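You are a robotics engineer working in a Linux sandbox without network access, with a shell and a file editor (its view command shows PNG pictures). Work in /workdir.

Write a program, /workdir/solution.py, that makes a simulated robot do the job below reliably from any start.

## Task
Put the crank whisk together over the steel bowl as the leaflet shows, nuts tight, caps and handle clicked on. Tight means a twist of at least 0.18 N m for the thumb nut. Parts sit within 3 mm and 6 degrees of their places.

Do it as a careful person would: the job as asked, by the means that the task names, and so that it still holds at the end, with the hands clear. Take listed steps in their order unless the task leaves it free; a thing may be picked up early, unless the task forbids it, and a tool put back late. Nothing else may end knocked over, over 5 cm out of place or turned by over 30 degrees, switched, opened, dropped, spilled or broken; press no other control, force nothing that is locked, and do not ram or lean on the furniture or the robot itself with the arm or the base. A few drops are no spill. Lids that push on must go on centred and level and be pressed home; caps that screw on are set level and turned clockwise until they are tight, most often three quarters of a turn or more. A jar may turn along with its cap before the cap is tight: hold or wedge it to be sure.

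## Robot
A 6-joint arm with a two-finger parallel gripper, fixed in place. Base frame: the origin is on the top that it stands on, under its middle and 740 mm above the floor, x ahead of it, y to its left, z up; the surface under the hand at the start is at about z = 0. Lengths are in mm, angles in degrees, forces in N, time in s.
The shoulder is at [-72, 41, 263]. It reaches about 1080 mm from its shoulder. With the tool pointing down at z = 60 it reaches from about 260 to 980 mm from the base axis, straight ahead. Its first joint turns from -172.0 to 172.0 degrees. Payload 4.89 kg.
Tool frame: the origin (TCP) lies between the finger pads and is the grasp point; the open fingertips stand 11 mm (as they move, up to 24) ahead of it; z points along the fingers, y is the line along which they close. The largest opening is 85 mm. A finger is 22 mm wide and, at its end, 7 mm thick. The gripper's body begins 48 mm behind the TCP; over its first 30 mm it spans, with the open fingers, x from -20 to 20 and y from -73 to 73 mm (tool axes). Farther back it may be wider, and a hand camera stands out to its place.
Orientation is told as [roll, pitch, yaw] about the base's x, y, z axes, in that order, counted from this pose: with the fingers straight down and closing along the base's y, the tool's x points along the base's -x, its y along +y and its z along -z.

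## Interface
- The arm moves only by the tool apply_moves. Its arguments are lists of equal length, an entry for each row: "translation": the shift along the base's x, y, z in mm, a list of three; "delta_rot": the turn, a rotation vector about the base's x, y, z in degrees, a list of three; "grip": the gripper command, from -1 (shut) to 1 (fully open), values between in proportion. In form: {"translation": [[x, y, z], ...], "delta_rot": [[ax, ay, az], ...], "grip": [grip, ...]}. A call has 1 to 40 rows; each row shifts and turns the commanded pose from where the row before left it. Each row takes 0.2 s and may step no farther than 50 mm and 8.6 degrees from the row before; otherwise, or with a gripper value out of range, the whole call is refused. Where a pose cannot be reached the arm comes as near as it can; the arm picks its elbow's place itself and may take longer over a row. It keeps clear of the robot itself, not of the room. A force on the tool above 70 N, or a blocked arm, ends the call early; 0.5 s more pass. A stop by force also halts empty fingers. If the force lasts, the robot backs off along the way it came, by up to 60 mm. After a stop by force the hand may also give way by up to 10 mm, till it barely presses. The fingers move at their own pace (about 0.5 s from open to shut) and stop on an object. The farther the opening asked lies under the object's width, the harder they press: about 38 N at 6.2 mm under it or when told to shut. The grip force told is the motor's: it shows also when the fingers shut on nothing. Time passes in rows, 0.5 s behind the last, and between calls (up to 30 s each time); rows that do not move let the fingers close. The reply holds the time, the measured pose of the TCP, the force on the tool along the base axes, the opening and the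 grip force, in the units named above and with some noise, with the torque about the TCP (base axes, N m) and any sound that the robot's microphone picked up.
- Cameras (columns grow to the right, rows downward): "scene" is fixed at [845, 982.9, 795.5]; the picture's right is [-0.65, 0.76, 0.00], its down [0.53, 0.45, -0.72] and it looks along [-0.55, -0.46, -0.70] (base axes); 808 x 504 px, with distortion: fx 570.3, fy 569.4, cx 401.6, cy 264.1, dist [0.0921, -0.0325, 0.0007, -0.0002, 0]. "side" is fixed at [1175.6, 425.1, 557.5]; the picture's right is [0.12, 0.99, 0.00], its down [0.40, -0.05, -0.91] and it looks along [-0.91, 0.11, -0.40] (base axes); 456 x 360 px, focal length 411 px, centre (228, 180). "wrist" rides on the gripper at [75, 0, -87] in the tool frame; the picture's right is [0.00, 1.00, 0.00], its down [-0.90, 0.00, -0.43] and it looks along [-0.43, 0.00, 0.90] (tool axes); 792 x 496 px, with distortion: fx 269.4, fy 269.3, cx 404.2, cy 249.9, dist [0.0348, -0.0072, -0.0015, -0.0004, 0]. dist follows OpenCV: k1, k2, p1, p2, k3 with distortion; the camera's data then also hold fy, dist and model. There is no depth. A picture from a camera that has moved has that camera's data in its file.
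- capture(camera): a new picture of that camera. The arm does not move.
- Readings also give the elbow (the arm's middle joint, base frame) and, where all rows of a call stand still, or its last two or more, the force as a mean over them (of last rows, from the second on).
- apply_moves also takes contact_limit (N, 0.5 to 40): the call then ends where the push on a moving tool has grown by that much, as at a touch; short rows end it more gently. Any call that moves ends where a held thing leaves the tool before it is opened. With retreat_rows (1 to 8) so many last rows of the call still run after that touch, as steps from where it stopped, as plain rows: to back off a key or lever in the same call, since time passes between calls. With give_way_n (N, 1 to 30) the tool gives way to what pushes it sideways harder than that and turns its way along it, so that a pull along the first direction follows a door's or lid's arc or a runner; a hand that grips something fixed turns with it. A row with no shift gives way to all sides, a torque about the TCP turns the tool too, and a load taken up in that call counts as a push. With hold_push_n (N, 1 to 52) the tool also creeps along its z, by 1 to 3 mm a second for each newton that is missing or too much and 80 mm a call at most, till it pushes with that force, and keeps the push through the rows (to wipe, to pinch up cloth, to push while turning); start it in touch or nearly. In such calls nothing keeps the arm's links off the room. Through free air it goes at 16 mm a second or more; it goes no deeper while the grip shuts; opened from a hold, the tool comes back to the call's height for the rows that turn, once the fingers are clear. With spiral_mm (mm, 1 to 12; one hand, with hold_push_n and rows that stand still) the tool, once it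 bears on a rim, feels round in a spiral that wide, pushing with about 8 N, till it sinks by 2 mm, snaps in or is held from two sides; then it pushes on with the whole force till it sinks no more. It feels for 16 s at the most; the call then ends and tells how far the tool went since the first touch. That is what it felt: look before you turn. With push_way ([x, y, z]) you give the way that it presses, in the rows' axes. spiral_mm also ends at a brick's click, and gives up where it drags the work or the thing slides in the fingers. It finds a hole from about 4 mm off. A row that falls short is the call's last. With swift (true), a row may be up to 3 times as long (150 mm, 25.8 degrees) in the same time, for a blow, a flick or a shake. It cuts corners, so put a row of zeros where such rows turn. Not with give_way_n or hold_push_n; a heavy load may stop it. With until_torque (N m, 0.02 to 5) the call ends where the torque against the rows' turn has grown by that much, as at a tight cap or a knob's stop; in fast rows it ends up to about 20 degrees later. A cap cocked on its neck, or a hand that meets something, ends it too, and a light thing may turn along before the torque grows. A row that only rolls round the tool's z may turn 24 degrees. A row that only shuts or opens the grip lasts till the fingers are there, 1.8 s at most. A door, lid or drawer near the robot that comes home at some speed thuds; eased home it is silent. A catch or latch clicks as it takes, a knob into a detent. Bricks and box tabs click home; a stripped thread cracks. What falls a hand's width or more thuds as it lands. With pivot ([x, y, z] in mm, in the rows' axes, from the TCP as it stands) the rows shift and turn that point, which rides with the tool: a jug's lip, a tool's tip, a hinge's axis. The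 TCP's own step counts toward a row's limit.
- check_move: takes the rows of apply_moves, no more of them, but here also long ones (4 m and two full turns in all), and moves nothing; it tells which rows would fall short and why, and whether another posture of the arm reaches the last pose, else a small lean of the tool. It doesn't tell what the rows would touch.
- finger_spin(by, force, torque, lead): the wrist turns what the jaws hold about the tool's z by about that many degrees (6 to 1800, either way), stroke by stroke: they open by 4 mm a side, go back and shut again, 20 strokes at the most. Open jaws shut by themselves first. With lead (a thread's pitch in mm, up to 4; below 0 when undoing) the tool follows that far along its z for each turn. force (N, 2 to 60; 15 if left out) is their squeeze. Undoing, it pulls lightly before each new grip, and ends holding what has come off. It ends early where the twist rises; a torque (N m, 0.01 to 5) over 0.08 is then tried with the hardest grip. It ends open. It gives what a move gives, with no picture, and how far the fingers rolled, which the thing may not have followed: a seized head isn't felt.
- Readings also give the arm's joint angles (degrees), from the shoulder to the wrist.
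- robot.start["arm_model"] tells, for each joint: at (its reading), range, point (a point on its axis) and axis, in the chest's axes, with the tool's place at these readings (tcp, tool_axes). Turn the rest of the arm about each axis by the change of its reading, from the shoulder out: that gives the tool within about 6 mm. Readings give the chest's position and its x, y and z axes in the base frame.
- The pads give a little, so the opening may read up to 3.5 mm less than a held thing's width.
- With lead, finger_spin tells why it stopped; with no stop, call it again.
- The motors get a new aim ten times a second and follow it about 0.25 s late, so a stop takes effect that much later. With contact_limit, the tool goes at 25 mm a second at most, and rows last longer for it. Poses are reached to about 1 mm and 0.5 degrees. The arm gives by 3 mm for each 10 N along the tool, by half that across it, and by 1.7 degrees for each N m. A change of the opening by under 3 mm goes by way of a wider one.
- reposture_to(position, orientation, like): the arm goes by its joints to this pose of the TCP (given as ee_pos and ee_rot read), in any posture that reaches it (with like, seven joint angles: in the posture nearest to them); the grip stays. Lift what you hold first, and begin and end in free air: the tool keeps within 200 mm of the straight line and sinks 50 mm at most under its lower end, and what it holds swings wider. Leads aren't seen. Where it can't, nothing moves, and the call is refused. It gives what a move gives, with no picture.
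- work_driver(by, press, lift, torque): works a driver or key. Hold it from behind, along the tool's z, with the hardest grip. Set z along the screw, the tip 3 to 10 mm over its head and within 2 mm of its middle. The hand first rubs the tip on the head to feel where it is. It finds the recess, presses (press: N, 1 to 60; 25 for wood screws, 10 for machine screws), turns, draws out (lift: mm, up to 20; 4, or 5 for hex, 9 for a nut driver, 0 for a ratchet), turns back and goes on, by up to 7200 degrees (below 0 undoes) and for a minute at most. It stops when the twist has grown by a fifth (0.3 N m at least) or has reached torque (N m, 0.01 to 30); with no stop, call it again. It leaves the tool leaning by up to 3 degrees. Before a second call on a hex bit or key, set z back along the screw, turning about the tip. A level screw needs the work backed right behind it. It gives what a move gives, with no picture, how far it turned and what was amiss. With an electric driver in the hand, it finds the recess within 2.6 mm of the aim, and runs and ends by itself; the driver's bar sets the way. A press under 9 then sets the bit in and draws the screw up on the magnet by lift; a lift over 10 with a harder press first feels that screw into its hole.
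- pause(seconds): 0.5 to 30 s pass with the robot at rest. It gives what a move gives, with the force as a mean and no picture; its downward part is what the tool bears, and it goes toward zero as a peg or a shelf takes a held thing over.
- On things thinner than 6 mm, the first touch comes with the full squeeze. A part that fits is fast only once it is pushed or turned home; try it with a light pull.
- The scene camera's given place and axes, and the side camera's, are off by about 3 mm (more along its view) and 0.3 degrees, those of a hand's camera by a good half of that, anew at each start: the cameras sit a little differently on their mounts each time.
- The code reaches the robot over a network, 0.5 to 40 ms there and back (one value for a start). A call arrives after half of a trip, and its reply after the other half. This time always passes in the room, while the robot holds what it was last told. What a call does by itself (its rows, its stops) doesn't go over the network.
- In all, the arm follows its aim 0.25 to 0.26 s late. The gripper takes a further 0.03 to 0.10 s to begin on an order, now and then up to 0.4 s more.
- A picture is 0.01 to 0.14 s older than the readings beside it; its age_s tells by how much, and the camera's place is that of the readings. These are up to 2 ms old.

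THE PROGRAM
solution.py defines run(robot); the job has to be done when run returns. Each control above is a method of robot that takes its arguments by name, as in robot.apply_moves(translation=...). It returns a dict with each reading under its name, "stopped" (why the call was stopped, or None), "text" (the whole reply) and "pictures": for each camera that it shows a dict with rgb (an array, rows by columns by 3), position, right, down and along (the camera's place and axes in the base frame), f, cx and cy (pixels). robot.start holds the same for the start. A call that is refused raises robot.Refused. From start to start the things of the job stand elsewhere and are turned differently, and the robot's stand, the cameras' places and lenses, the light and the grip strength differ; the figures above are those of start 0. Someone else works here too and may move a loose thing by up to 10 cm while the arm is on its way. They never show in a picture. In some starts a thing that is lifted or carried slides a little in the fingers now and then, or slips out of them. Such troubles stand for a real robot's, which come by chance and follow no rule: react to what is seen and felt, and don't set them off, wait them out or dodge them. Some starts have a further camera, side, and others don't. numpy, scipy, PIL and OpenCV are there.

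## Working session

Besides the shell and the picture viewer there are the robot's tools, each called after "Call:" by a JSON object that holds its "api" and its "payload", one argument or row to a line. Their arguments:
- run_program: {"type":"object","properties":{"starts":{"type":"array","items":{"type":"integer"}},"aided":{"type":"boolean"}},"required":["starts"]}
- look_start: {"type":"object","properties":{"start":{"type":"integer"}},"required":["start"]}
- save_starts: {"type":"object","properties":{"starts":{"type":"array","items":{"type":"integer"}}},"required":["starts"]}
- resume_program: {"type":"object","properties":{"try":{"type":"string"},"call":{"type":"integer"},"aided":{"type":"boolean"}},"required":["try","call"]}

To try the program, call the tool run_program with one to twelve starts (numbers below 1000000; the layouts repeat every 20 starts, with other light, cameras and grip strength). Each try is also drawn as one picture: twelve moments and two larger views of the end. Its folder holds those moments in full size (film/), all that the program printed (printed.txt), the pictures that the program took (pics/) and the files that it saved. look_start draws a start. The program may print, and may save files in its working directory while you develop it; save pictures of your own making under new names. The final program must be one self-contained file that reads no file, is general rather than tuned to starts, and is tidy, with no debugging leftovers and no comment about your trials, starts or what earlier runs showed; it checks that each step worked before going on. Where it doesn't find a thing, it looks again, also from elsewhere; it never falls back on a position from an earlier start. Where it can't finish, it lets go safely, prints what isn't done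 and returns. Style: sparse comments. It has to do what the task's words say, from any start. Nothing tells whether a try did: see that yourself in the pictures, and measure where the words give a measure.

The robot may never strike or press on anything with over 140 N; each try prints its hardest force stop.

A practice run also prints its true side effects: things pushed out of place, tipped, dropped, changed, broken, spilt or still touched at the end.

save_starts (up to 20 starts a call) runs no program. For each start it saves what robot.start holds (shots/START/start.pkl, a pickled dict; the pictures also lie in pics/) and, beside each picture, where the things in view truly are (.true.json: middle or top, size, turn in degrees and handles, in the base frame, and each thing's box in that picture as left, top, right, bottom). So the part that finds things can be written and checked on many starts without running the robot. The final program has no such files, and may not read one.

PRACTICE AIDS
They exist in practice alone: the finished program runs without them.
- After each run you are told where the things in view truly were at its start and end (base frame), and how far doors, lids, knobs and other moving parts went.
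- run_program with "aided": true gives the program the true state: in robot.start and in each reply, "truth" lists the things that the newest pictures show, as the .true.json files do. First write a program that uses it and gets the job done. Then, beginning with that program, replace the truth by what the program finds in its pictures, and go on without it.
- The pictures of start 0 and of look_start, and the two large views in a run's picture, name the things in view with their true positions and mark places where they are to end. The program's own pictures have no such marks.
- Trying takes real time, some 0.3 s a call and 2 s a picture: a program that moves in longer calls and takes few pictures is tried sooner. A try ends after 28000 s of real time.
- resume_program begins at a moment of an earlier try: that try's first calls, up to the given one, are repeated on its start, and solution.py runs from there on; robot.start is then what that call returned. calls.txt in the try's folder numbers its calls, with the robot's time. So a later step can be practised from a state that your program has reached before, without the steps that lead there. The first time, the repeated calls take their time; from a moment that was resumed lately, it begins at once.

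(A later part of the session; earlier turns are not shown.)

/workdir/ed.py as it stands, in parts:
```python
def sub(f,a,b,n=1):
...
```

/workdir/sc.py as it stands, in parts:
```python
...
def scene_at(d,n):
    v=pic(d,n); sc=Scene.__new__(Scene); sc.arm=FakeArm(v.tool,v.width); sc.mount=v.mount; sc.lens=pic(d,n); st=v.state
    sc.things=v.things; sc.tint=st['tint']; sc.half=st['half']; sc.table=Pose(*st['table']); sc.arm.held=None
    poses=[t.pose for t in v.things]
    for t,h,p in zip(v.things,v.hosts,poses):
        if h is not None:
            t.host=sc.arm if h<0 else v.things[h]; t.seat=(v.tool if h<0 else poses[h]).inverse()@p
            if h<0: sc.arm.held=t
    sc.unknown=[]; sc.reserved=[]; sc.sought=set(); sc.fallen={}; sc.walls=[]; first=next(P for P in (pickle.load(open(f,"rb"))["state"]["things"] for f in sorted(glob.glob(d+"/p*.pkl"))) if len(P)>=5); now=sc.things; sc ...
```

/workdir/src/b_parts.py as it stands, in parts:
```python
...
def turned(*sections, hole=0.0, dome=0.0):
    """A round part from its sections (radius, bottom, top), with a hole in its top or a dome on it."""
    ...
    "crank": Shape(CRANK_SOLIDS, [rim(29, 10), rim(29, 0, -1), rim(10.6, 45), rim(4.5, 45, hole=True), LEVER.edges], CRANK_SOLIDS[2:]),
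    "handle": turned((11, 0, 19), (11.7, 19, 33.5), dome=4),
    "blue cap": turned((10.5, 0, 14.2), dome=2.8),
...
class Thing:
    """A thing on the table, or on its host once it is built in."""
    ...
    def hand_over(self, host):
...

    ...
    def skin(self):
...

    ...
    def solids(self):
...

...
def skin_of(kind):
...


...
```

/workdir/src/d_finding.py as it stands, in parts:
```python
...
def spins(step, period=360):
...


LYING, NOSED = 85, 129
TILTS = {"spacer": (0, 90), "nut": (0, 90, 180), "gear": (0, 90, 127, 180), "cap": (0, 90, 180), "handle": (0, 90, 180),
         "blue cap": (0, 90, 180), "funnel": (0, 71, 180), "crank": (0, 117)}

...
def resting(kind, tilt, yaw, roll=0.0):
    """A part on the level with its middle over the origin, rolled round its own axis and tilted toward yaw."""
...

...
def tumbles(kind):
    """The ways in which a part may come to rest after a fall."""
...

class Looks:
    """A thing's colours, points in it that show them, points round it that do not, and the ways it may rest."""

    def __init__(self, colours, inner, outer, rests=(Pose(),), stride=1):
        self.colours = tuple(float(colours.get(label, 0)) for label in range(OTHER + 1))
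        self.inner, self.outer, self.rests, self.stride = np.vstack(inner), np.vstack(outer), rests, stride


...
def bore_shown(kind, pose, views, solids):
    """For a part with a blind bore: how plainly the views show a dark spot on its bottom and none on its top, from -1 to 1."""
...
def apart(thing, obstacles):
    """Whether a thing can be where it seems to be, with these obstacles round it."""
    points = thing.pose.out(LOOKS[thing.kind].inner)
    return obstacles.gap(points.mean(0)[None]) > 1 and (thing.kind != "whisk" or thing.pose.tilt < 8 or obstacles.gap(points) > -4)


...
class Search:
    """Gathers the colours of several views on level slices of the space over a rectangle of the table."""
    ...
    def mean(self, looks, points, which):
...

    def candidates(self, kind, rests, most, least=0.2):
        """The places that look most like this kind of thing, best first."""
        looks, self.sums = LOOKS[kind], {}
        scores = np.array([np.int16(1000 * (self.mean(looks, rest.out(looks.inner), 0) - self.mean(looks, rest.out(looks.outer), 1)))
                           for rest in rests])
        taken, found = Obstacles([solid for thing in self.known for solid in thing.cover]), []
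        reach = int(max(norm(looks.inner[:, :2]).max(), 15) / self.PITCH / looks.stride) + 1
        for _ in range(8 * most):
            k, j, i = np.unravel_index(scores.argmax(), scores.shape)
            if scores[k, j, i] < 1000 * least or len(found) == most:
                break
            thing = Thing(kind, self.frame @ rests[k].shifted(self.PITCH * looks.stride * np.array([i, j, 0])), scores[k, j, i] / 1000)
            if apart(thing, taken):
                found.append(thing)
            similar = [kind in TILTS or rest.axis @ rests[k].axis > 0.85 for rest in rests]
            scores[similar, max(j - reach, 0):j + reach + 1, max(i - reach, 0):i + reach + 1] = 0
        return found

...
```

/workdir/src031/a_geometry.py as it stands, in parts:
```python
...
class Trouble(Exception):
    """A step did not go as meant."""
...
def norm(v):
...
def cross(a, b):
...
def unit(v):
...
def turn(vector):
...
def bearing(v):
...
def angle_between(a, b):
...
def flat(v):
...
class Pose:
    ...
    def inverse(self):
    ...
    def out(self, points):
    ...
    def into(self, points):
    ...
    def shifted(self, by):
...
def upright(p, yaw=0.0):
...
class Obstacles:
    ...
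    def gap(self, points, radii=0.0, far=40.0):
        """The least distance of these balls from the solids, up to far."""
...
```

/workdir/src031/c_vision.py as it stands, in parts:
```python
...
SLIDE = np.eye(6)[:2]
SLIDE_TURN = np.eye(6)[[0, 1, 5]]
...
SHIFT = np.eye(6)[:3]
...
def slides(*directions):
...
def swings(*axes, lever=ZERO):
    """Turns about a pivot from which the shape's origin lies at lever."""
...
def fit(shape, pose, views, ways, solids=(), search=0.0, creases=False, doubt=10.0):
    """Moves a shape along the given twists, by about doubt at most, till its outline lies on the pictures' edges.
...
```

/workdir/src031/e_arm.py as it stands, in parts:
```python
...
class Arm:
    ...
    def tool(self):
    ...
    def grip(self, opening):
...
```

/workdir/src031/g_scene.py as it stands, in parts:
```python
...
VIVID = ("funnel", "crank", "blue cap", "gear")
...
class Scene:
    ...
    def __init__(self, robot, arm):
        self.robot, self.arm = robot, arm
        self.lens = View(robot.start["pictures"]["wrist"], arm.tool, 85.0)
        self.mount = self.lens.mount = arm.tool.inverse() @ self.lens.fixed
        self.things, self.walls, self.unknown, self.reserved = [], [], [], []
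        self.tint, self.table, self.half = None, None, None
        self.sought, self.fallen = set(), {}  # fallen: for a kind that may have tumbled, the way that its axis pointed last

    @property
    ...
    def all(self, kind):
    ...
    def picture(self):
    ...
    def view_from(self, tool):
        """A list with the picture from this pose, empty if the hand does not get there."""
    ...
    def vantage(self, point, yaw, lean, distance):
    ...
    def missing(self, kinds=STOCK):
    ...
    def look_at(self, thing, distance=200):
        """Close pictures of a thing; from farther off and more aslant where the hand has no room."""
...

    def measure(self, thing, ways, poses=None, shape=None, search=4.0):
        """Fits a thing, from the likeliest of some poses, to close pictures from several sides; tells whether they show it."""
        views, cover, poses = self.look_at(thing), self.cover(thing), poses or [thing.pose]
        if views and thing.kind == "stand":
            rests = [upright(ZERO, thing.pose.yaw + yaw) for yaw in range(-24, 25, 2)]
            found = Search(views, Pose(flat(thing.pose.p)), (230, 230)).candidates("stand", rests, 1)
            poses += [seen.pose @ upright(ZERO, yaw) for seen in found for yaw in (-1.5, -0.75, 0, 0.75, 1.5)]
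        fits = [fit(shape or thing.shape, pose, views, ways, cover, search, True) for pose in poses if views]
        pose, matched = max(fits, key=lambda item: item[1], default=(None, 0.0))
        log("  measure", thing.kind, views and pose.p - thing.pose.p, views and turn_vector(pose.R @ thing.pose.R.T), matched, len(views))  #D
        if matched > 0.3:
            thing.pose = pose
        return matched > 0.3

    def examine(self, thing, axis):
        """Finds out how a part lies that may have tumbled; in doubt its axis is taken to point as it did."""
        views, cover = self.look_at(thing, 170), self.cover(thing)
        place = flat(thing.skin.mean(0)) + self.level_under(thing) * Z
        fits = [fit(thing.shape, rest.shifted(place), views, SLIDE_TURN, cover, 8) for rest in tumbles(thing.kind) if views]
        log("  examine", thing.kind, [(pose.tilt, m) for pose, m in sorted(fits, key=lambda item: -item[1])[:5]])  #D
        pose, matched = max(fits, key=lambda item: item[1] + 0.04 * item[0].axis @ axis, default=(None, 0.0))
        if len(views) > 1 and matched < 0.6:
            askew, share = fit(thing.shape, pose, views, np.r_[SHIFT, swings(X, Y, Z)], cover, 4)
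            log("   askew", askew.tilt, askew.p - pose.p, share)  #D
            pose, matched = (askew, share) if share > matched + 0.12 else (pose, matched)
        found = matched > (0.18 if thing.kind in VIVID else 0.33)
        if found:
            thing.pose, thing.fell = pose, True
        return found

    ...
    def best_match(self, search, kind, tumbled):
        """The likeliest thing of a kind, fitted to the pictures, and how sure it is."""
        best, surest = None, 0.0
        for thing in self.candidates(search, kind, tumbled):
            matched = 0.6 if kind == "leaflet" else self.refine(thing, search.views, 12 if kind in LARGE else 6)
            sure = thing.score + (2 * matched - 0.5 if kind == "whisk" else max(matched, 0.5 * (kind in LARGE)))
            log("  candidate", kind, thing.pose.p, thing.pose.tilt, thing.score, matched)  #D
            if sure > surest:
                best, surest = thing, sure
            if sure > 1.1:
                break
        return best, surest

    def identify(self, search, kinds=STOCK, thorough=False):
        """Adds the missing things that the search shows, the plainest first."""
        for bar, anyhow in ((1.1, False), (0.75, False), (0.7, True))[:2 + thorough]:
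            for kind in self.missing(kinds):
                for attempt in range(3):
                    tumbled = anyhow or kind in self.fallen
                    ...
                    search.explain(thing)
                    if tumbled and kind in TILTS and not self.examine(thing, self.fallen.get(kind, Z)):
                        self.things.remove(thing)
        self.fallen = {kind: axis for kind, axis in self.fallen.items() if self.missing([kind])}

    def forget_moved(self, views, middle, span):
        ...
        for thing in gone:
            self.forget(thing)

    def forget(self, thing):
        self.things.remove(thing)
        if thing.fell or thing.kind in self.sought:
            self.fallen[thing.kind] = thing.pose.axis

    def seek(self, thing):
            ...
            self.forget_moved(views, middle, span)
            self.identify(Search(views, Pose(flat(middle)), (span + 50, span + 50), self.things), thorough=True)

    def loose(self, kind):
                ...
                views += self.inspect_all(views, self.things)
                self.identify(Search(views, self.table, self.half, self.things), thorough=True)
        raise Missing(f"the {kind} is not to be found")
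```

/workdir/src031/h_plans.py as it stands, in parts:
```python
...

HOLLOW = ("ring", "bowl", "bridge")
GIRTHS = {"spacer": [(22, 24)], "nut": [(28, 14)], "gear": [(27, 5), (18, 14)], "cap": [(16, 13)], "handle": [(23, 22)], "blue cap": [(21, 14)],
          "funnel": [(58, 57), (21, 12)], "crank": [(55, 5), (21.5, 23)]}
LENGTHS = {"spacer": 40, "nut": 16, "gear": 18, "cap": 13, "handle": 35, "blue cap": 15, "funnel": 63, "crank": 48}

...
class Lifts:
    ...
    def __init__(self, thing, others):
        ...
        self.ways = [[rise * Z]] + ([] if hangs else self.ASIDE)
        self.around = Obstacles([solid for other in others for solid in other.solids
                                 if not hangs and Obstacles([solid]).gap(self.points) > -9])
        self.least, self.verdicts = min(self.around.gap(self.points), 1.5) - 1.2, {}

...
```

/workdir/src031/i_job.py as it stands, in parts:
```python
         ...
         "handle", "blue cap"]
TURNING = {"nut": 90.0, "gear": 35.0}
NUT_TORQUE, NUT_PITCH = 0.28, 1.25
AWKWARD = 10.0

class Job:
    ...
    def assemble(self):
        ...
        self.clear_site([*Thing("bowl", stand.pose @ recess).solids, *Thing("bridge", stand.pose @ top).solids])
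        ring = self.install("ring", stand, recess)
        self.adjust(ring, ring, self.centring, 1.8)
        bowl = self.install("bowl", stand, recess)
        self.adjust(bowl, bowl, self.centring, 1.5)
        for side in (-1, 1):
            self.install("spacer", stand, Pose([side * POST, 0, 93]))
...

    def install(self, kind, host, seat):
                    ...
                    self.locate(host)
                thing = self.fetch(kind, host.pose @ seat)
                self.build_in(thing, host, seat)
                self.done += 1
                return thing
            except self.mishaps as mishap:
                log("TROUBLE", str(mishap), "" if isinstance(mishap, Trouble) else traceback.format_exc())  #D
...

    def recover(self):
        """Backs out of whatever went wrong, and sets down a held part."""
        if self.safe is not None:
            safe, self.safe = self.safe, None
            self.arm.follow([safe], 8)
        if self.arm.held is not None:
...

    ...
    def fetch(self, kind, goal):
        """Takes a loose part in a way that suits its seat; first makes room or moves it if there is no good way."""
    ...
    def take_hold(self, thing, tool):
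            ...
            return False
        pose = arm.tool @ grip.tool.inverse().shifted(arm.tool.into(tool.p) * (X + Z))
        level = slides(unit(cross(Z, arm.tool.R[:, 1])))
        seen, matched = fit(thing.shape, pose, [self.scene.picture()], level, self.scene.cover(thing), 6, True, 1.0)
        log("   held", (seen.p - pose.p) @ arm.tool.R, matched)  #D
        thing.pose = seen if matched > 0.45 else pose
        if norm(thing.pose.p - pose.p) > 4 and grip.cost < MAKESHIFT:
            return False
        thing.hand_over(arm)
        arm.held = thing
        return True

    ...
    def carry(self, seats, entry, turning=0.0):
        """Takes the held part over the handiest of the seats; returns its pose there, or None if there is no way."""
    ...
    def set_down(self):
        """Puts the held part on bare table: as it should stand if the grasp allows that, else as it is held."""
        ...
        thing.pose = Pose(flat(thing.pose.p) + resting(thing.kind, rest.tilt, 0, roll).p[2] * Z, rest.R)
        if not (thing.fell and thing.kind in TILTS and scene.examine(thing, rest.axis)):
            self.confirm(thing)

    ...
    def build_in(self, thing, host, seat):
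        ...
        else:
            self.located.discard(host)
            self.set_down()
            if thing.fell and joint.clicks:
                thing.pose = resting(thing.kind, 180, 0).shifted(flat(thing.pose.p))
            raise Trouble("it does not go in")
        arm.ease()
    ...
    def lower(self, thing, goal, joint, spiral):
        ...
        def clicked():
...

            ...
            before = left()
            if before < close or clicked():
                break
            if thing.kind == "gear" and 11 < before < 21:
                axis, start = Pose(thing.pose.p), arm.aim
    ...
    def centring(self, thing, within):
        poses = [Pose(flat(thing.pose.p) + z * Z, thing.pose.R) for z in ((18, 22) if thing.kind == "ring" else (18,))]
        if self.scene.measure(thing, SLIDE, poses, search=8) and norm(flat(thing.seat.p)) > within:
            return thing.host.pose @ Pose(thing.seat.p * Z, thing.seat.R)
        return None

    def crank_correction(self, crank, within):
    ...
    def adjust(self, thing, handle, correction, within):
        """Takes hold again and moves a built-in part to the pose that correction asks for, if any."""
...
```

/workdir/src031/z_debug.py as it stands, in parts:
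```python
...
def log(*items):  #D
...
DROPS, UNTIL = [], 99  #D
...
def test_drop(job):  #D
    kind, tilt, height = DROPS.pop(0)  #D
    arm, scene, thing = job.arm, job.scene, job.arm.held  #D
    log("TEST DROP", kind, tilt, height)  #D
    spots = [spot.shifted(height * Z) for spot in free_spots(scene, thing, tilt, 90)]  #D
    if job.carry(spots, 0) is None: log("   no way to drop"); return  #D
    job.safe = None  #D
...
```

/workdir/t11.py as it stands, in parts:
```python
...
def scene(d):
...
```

```bash
cd /workdir && python3 - <<'E'
from ed import sub
sub('b_parts.py','turned((11, 0, 19), (11.7, 19, 33.5), dome=4)','turned((11, 0, 19), (11.7, 19, 33.5), dome=4.5)')
sub('d_finding.py','"cap": (0, 90, 180), "handle": (0, 90, 180),\n         "blue cap": (0, 90, 180), "funnel": (0, 71, 180), "crank": (0, 117)}',
 '"cap": (0, 90, 180), "handle": (0, 85, 180),\n         "blue cap": (0, 90, 180), "funnel": (0, 71, 180), "crank": (0, 117)}\nHOLLOW, BORED = ("ring", "bowl", "bridge"), ("cap", "handle", "blue cap")')
sub('h_plans.py','HOLLOW = ("ring", "bowl", "bridge")\n','')
sub('h_plans.py','"cap": 13, "handle": 35, "blue cap": 15,','"cap": 14, "handle": 38, "blue cap": 17,')
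sub('h_plans.py','"cap": [(16, 13)], "handle": [(23, 22)], "blue cap": [(21, 14)],','"cap": [(16, 11)], "handle": [(23, 22)], "blue cap": [(21, 12)],')
sub('d_finding.py','''class Looks:''','''def leanings(thing):
    """The ways in which a broad part may rest with one side propped up."""
    tilts = [(0, 0), *itertools.product((4, 8, 13, 19, 26), range(0, 360, 30))]
    return [resting(thing.kind, tilt, yaw, thing.pose.yaw - yaw) for tilt, yaw in tilts]


class Looks:''')
sub('d_finding.py','[None]) > 1 and (thing.kind','[None]) > 0.5 and (thing.kind')
sub('g_scene.py','''        self.sought, self.fallen = set(), {}  # fallen: for a kind that may have tumbled, the way that its axis pointed last
''','''        self.misses, self.fallen = [], set()  # parts that were not where they were taken to be; kinds that may have tumbled
''')
sub('g_scene.py','''shape=None, search=4.0):
        """Fits''','''shape=None, search=4.0, least=0.3):
        """Fits''')
sub('g_scene.py','''        if matched > 0.3:
            thing.pose = pose
        return matched > 0.3
''','''        if matched > least:
            thing.pose = pose
        return matched > least
''')
import re
s=open('src/g_scene.py').read()
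a=s.index('    def examine('); b=s.index('    def candidates(')
s=s[:a]+'''    def examine(self, thing):
        """Finds out how a part lies that may have tumbled; tells whether it is there."""
        def best_of(poses, search):
            fits = [fit(thing.shape, pose, views, SLIDE_TURN, cover, search, thing.kind in HOLLOW) for pose in poses]
            return max(fits, key=lambda item: item[1] + (0.15 * bore_shown(thing.kind, item[0], views, cover) if thing.kind in BORED else 0))

        views, cover = self.look_at(thing, 240 if thing.kind in HOLLOW else 170), self.cover(thing)
        if not views:
            return False
        place = flat(thing.skin.mean(0)) + self.level_under(thing) * Z
        rests = leanings(thing) if thing.kind in HOLLOW else tumbles(thing.kind)
        pose, matched = best_of([rest.shifted(place) for rest in rests], 14 if thing.kind in (*HOLLOW, "handle") else 8)
        log("  examine", thing.kind, pose.p, pose.tilt, matched)  #D
        if thing.kind in BORED and 45 < pose.tilt < 135 and matched > 0.25:
            middle = Pose(pose.out(skin_of(thing.kind)).mean(0))
            views += [view for yaw in (0, 180) for view in self.view_from(self.vantage(middle.p, bearing(pose.axis) + yaw, 25, 170))]
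            pose, matched = best_of([middle @ spin @ middle.inverse() @ pose for spin in spins(180)], 5)
            log("   ends", bearing(pose.axis), matched, bore_shown(thing.kind, pose, views, cover), len(views))  #D
        if len(views) > 1 and (matched < 0.6 or thing.kind in HOLLOW):
            askew, share = fit(thing.shape, pose, views, np.r_[SHIFT, swings(X, Y, Z)], cover, 4, thing.kind in HOLLOW)
            log("   askew", askew.tilt, askew.p - pose.p, share)  #D
            pose, matched = (askew, share) if share > matched + 0.1 else (pose, matched)
        least = 0.18 if thing.kind in VIVID else 0.55 if thing.kind in ("cap", "spacer") else 0.33
        found = matched > least and apart(Thing(thing.kind, pose), Obstacles(cover))
        if found:
            thing.pose, thing.fell = pose, True
        return found

    def level_under(self, thing):
        """The height of the nearest level surface under a part's middle; the bridge may also span the bowl."""
        middle = thing.skin.mean(0)
        props = [solid for other in self.things if other.kind in ("stand", "rack", "bridge") and other is not thing
                 for solid in other.solids if not solid.round]
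        props += [bowl.solids[-1] for bowl in self.all("bowl") if thing.kind == "bridge"]
        tops = [solid.pose.p[2] + solid.half[2] for solid in props if Obstacles([solid]).gap(flat(middle)[None] + solid.pose.p[2] * Z) < 2]
        return max((top for top in tops if top < middle[2]), default=0.0)

'''+s[b:]
open('src/g_scene.py','w').write(s)
sub('g_scene.py','''            log("  candidate", kind, thing.pose.p, thing.pose.tilt, thing.score, matched)  #D
            if sure > surest:
''','''            sure -= 0.25 * np.clip(sum(miss.kind == kind and norm(miss.pose.p - thing.pose.p) < 12 for miss in self.misses) - 1, 0, 2)
            log("  candidate", kind, thing.pose.p, thing.pose.tilt, thing.score, matched)  #D
            if not apart(thing, Obstacles(self.cover())):
                continue
            if sure > surest:
''')
sub('g_scene.py','''                    if tumbled and kind in TILTS and not self.examine(thing, self.fallen.get(kind, Z)):
                        self.things.remove(thing)
        self.fallen = {kind: axis for kind, axis in self.fallen.items() if self.missing([kind])}
''','''                    if tumbled and kind in (*TILTS, *HOLLOW) and not self.examine(thing) and kind in TILTS:
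                        self.things.remove(thing)
        self.fallen &= set(self.missing())
''')
sub('g_scene.py','''        if thing.fell or thing.kind in self.sought:
            self.fallen[thing.kind] = thing.pose.axis
''','''        if thing.fell or any(miss.kind == thing.kind for miss in self.misses):
            self.fallen.add(thing.kind)
''')
sub('g_scene.py','''        self.forget(thing)
        self.sought.add(thing.kind)
''','''        known = list(self.things)
        self.forget(thing)
        self.misses.append(thing)
''')
sub('g_scene.py','''            self.identify(Search(views, Pose(flat(middle)), (span + 50, span + 50), self.things), thorough=True)''',
'''            gone = [other.kind for other in known if other not in self.things]
            self.identify(Search(views, Pose(flat(middle)), (span + 50, span + 50), self.things), gone, True)''')
sub('g_scene.py','''                self.identify(Search(views, self.table, self.half, self.things), thorough=True)''',
'''                search = Search(views, self.table, self.half, self.things)
                self.identify(search)
                self.identify(search, [kind], True)''')
sub('h_plans.py','''        self.around = Obstacles([solid for other in others for solid in other.solids
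                                 if not hangs and Obstacles([solid]).gap(self.points) > -9])''',
'''        others = [other for other in others if not hangs and not (thing.kind in HOLLOW and other.kind in ("ring", "stand"))]
        self.around = Obstacles([solid for other in others for solid in other.solids if Obstacles([solid]).gap(self.points) > -9])''')
# job
sub('i_job.py','''        ring = self.install("ring", stand, recess)
        self.adjust(ring, ring, self.centring, 1.8)
        bowl = self.install("bowl", stand, recess)
        self.adjust(bowl, bowl, self.centring, 1.5)
''','''        self.install("ring", stand, recess)
        bowl = self.install("bowl", stand, recess)
''')
sub('i_job.py','''                self.build_in(thing, host, seat)
''','''                self.build_in(thing, host, seat)
                if kind in CENTRED:
                    self.adjust(thing, thing, self.centring, CENTRED[kind])
''')
sub('i_job.py','''                thing = self.fetch(kind, host.pose @ seat)
''','''                self.goal = host.pose @ seat  #D
                thing = self.fetch(kind, host.pose @ seat)
''')
sub('i_job.py','''TURNING = {"nut": 90.0, "gear": 35.0}
''','''TURNING = {"nut": 90.0, "gear": 35.0}
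CENTRED = {"ring": 1.8, "bowl": 1.5}
''')
sub('i_job.py','''        if self.safe is not None:
            safe, self.safe = self.safe, None
''','''        if self.arm.lost is not None and self.arm.opening < 8:
            self.arm.grip(8)
        if self.safe is not None:
            safe, self.safe = self.safe, None
''')
sub('i_job.py','''        pose = arm.tool @ grip.tool.inverse().shifted(arm.tool.into(tool.p) * (X + Z))
        level = slides(unit(cross(Z, arm.tool.R[:, 1])))
        seen, matched = fit(thing.shape, pose, [self.scene.picture()], level, self.scene.cover(thing), 6, True, 1.0)
''','''        pose = arm.tool @ grip.tool.inverse().shifted(arm.tool.into(tool.p) * (X + Z))
        views, cover, lever = [self.scene.picture()], self.scene.cover(thing), pose.p - arm.tool.p
        if thing.kind == "bowl":
            seen, matched = fit(thing.shape, pose, views, np.r_[swings(Z, lever=lever), slides(Z), swings(X, Y, lever=lever)], cover, 5, True, 6)
            log("   hangs", seen.tilt, pose.tilt, matched)  #D
            if matched < 0.35 or angle_between(seen.axis, pose.axis) > 4:
                self.barred.append(tool)
                return False
        seen, matched = fit(thing.shape, pose, views, slides(unit(cross(Z, arm.tool.R[:, 1]))), cover, 6, True, 1.0)
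''')
sub('i_job.py','''        if not (thing.fell and thing.kind in TILTS and scene.examine(thing, rest.axis)):''','''        if not (thing.fell and thing.kind in TILTS and scene.examine(thing)):''')
sub('i_job.py','''            if thing.fell and joint.clicks:
                thing.pose = resting(thing.kind, 180, 0).shifted(flat(thing.pose.p))
''','')
sub('i_job.py','''            self.located.discard(host)
            self.set_down()
''','''            self.located.discard(host)
            thing.fell = True
            self.set_down()
''')
sub('i_job.py','''            if before < close or clicked():
                break
''','''            if before < close or before > joint.entry + 10 or clicked():
                break
''')
sub('i_job.py','''        poses = [Pose(flat(thing.pose.p) + z * Z, thing.pose.R) for z in ((18, 22) if thing.kind == "ring" else (18,))]
        if self.scene.measure(thing, SLIDE, poses, search=8) and norm(flat(thing.seat.p)) > within:
            return thing.host.pose @ Pose(thing.seat.p * Z, thing.seat.R)
        return None
''','''        poses = [upright(flat(thing.pose.p) + z * Z) for z in ((18, 22) if thing.kind == "ring" else (18,))]
        if not self.scene.measure(thing, SLIDE, poses, search=8, least=0.42) and self.scene.examine(thing) and thing.pose.tilt > 3.5:
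            thing.hand_over(None)
            raise Trouble(f"the {thing.kind} sits askew")
        return thing.host.pose @ Pose(thing.seat.p * Z, thing.seat.R) if norm(flat(thing.seat.p)) > within else None
''')
s=open('src/z_debug.py').read()
s=s.replace('''    kind, tilt, height = DROPS.pop(0)  #D
''','''    kind, tilt, height, *aside = DROPS.pop(0)  #D
''').replace('''    if job.carry(spots, 0) is None:''','''    if aside: spots = [job.goal @ Pose([*aside[0], height], turn(tilt * X) @ turn(aside[1] * Z))]  #D
    if job.carry(spots, 0) is None:''')
open('src/z_debug.py','w').write(s)
E
sed -i 's/sc.sought=set(); sc.fallen={}/sc.misses=[]; sc.fallen=set()/' sc.py; python3 build.py && python3 lint.py; grep -n "sought\|fallen" src/*.py | cut -c1-170
```

```text
2262 lines
longest 146
src/g_scene.py:19:        self.misses, self.fallen = [], set()  # parts that were not where they were taken to be; kinds that may have tumbled
src/g_scene.py:302:                    tumbled = anyhow or kind in self.fallen
src/g_scene.py:310:        self.fallen &= set(self.missing())
src/g_scene.py:325:            self.fallen.add(thing.kind)
```

```bash
cd /workdir; ls; wc -l src/*.py solution.py; cat src/z_debug.py; cat build.py
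```

```text
__pycache__
build.py
cal.py
dev.py
ed.py
ev.py
exp_rest.py
geo.py
leaf.py
lg.sh
lib0.py
lib1.py
lint.py
ok.py
pics
pq.sh
pr.sh
runs
rv.py
sc.py
shots
show.py
solution.py
src
src023
src025
src026
src030
src031
start0
steps1.py
survey0.py
survey1.py
t1.py
t10.py
t11.py
t12.py
t13.py
t14.py
t15.py
t16.py
t17.py
t18.py
t19.py
t2.py
t20.py
t21.py
t22.py
t23.py
t24.py
t25.py
t26.py
t27.py
t28.py
t29.py
t3.py
t30.py
t31.py
t32.py
t33.py
t34.py
t35.py
t36.py
t37.py
t38.py
t39.py
t4.py
t40.py
t41.py
t42.py
t43.py
t44.py
t45.py
t46.py
t47.py
t48.py
t49.py
t5.py
t50.py
t51.py
t52.py
t53.py
t54.py
t55.py
t56.py
t57.py
t58.py
t59.py
t6.py
t60.py
t61.py
t62.py
t63.py
t64.py
t65.py
t66.py
t7.py
t8.py
t9.py
topv.py
tr.py
truth.py
tv.py
v
whisks.pkl
   239 src/a_geometry.py
   121 src/b_parts.py
   177 src/c_vision.py
   251 src/d_finding.py
   157 src/e_arm.py
   125 src/f_room.py
   352 src/g_scene.py
   306 src/h_plans.py
   481 src/i_job.py
    53 src/z_debug.py
  2262 solution.py
  4524 total


import pickle, time, traceback  #D
DEBUG = {"n": 0, "calls": 0}  #D
#D
#D
def log(*items):  #D
    def text(x):  #D
        if isinstance(x, (float, np.floating)): return f"{x:.2f}"  #D
        if isinstance(x, np.ndarray): return "[" + " ".join(f"{v:.1f}" for v in x.ravel()) + "]"  #D
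        if isinstance(x, (list, tuple)): return "(" + " ".join(map(text, x)) + ")"  #D
        return str(x)  #D
    with open("log.txt", "a") as f: print(*map(text, items), file=f)  #D
#D
#D
def note(reply):  #D
    DEBUG["calls"] += 1  #D
    with open("replies.txt", "a") as f: print(DEBUG["calls"], reply["text"].replace("\n", " | "), file=f)  #D
    sounds = [line for line in reply["text"].splitlines() if any(w in line for w in ("sound", "heard", "click", "thud", "crack"))]  #D
    if reply["stopped"] or sounds: log("   ! call", DEBUG["calls"], str(reply["stopped"]).split(";")[0][:110], *sounds)  #D
#D
#D
def keep(view, scene, reply):  #D
    DEBUG["n"] += 1  #D
    log(f"   pic {DEBUG['n']}")  #D
    pickle.dump(dict(tool=(view.tool.p, view.tool.R), width=view.width, mount=(view.mount.p, view.mount.R), focal=view.focal, centre=view.centre, dist=view.dist, png=cv2.imencode(".png", view.rgb)[1], state=state(scene), truth=reply.get("truth"), time=scene.arm.reply["time_s"]), open(f"p{DEBUG['n']:03d}.pkl", "wb"))  #D
#D
#D
def state(scene):  #D
    hosts = [None if t.host is None else -1 if t.host is scene.arm else scene.things.index(t.host) for t in scene.things]  #D
    return dict(things=[(t.kind, t.pose.p, t.pose.R, h) for t, h in zip(scene.things, hosts)], tint=scene.tint, half=scene.half, table=None if scene.table is None else (scene.table.p, scene.table.R))  #D
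#D
#D
def dump(scene):  #D
    import resource  #D
    log("END", scene.arm.reply["time_s"], time.process_time(), resource.getrusage(resource.RUSAGE_SELF).ru_maxrss // 1000, "MB")  #D
    pickle.dump(state(scene), open("end.pkl", "wb"))  #D
#D
#D
DROPS, UNTIL = [], 99  #D
#D
#D
def test_drop(job):  #D
    kind, tilt, height, *aside = DROPS.pop(0)  #D
    arm, scene, thing = job.arm, job.scene, job.arm.held  #D
    log("TEST DROP", kind, tilt, height)  #D
    spots = [spot.shifted(height * Z) for spot in free_spots(scene, thing, tilt, 90)]  #D
    if aside: spots = [job.goal @ Pose([*aside[0], height], turn(tilt * X) @ turn(aside[1] * Z))]  #D
    if job.carry(spots, 0) is None: log("   no way to drop"); return  #D
    job.safe = None  #D
    arm.lost = arm.let_go(None)  #D
    arm.grip(arm.width + 25)  #D
    raise Trouble("test drop")  #D
import glob,sys
final=len(sys.argv)>1
text=''.join(open(f).read() for f in sorted(glob.glob('/workdir/src/*.py')) if not(final and 'z_debug' in f))
if final: text=''.join(l for l in text.splitlines(True) if not l.rstrip().endswith('#D'))
compile(text,'solution.py','exec'); open('/workdir/solution.py','w').write(text); print(len(text.splitlines()),'lines')
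```

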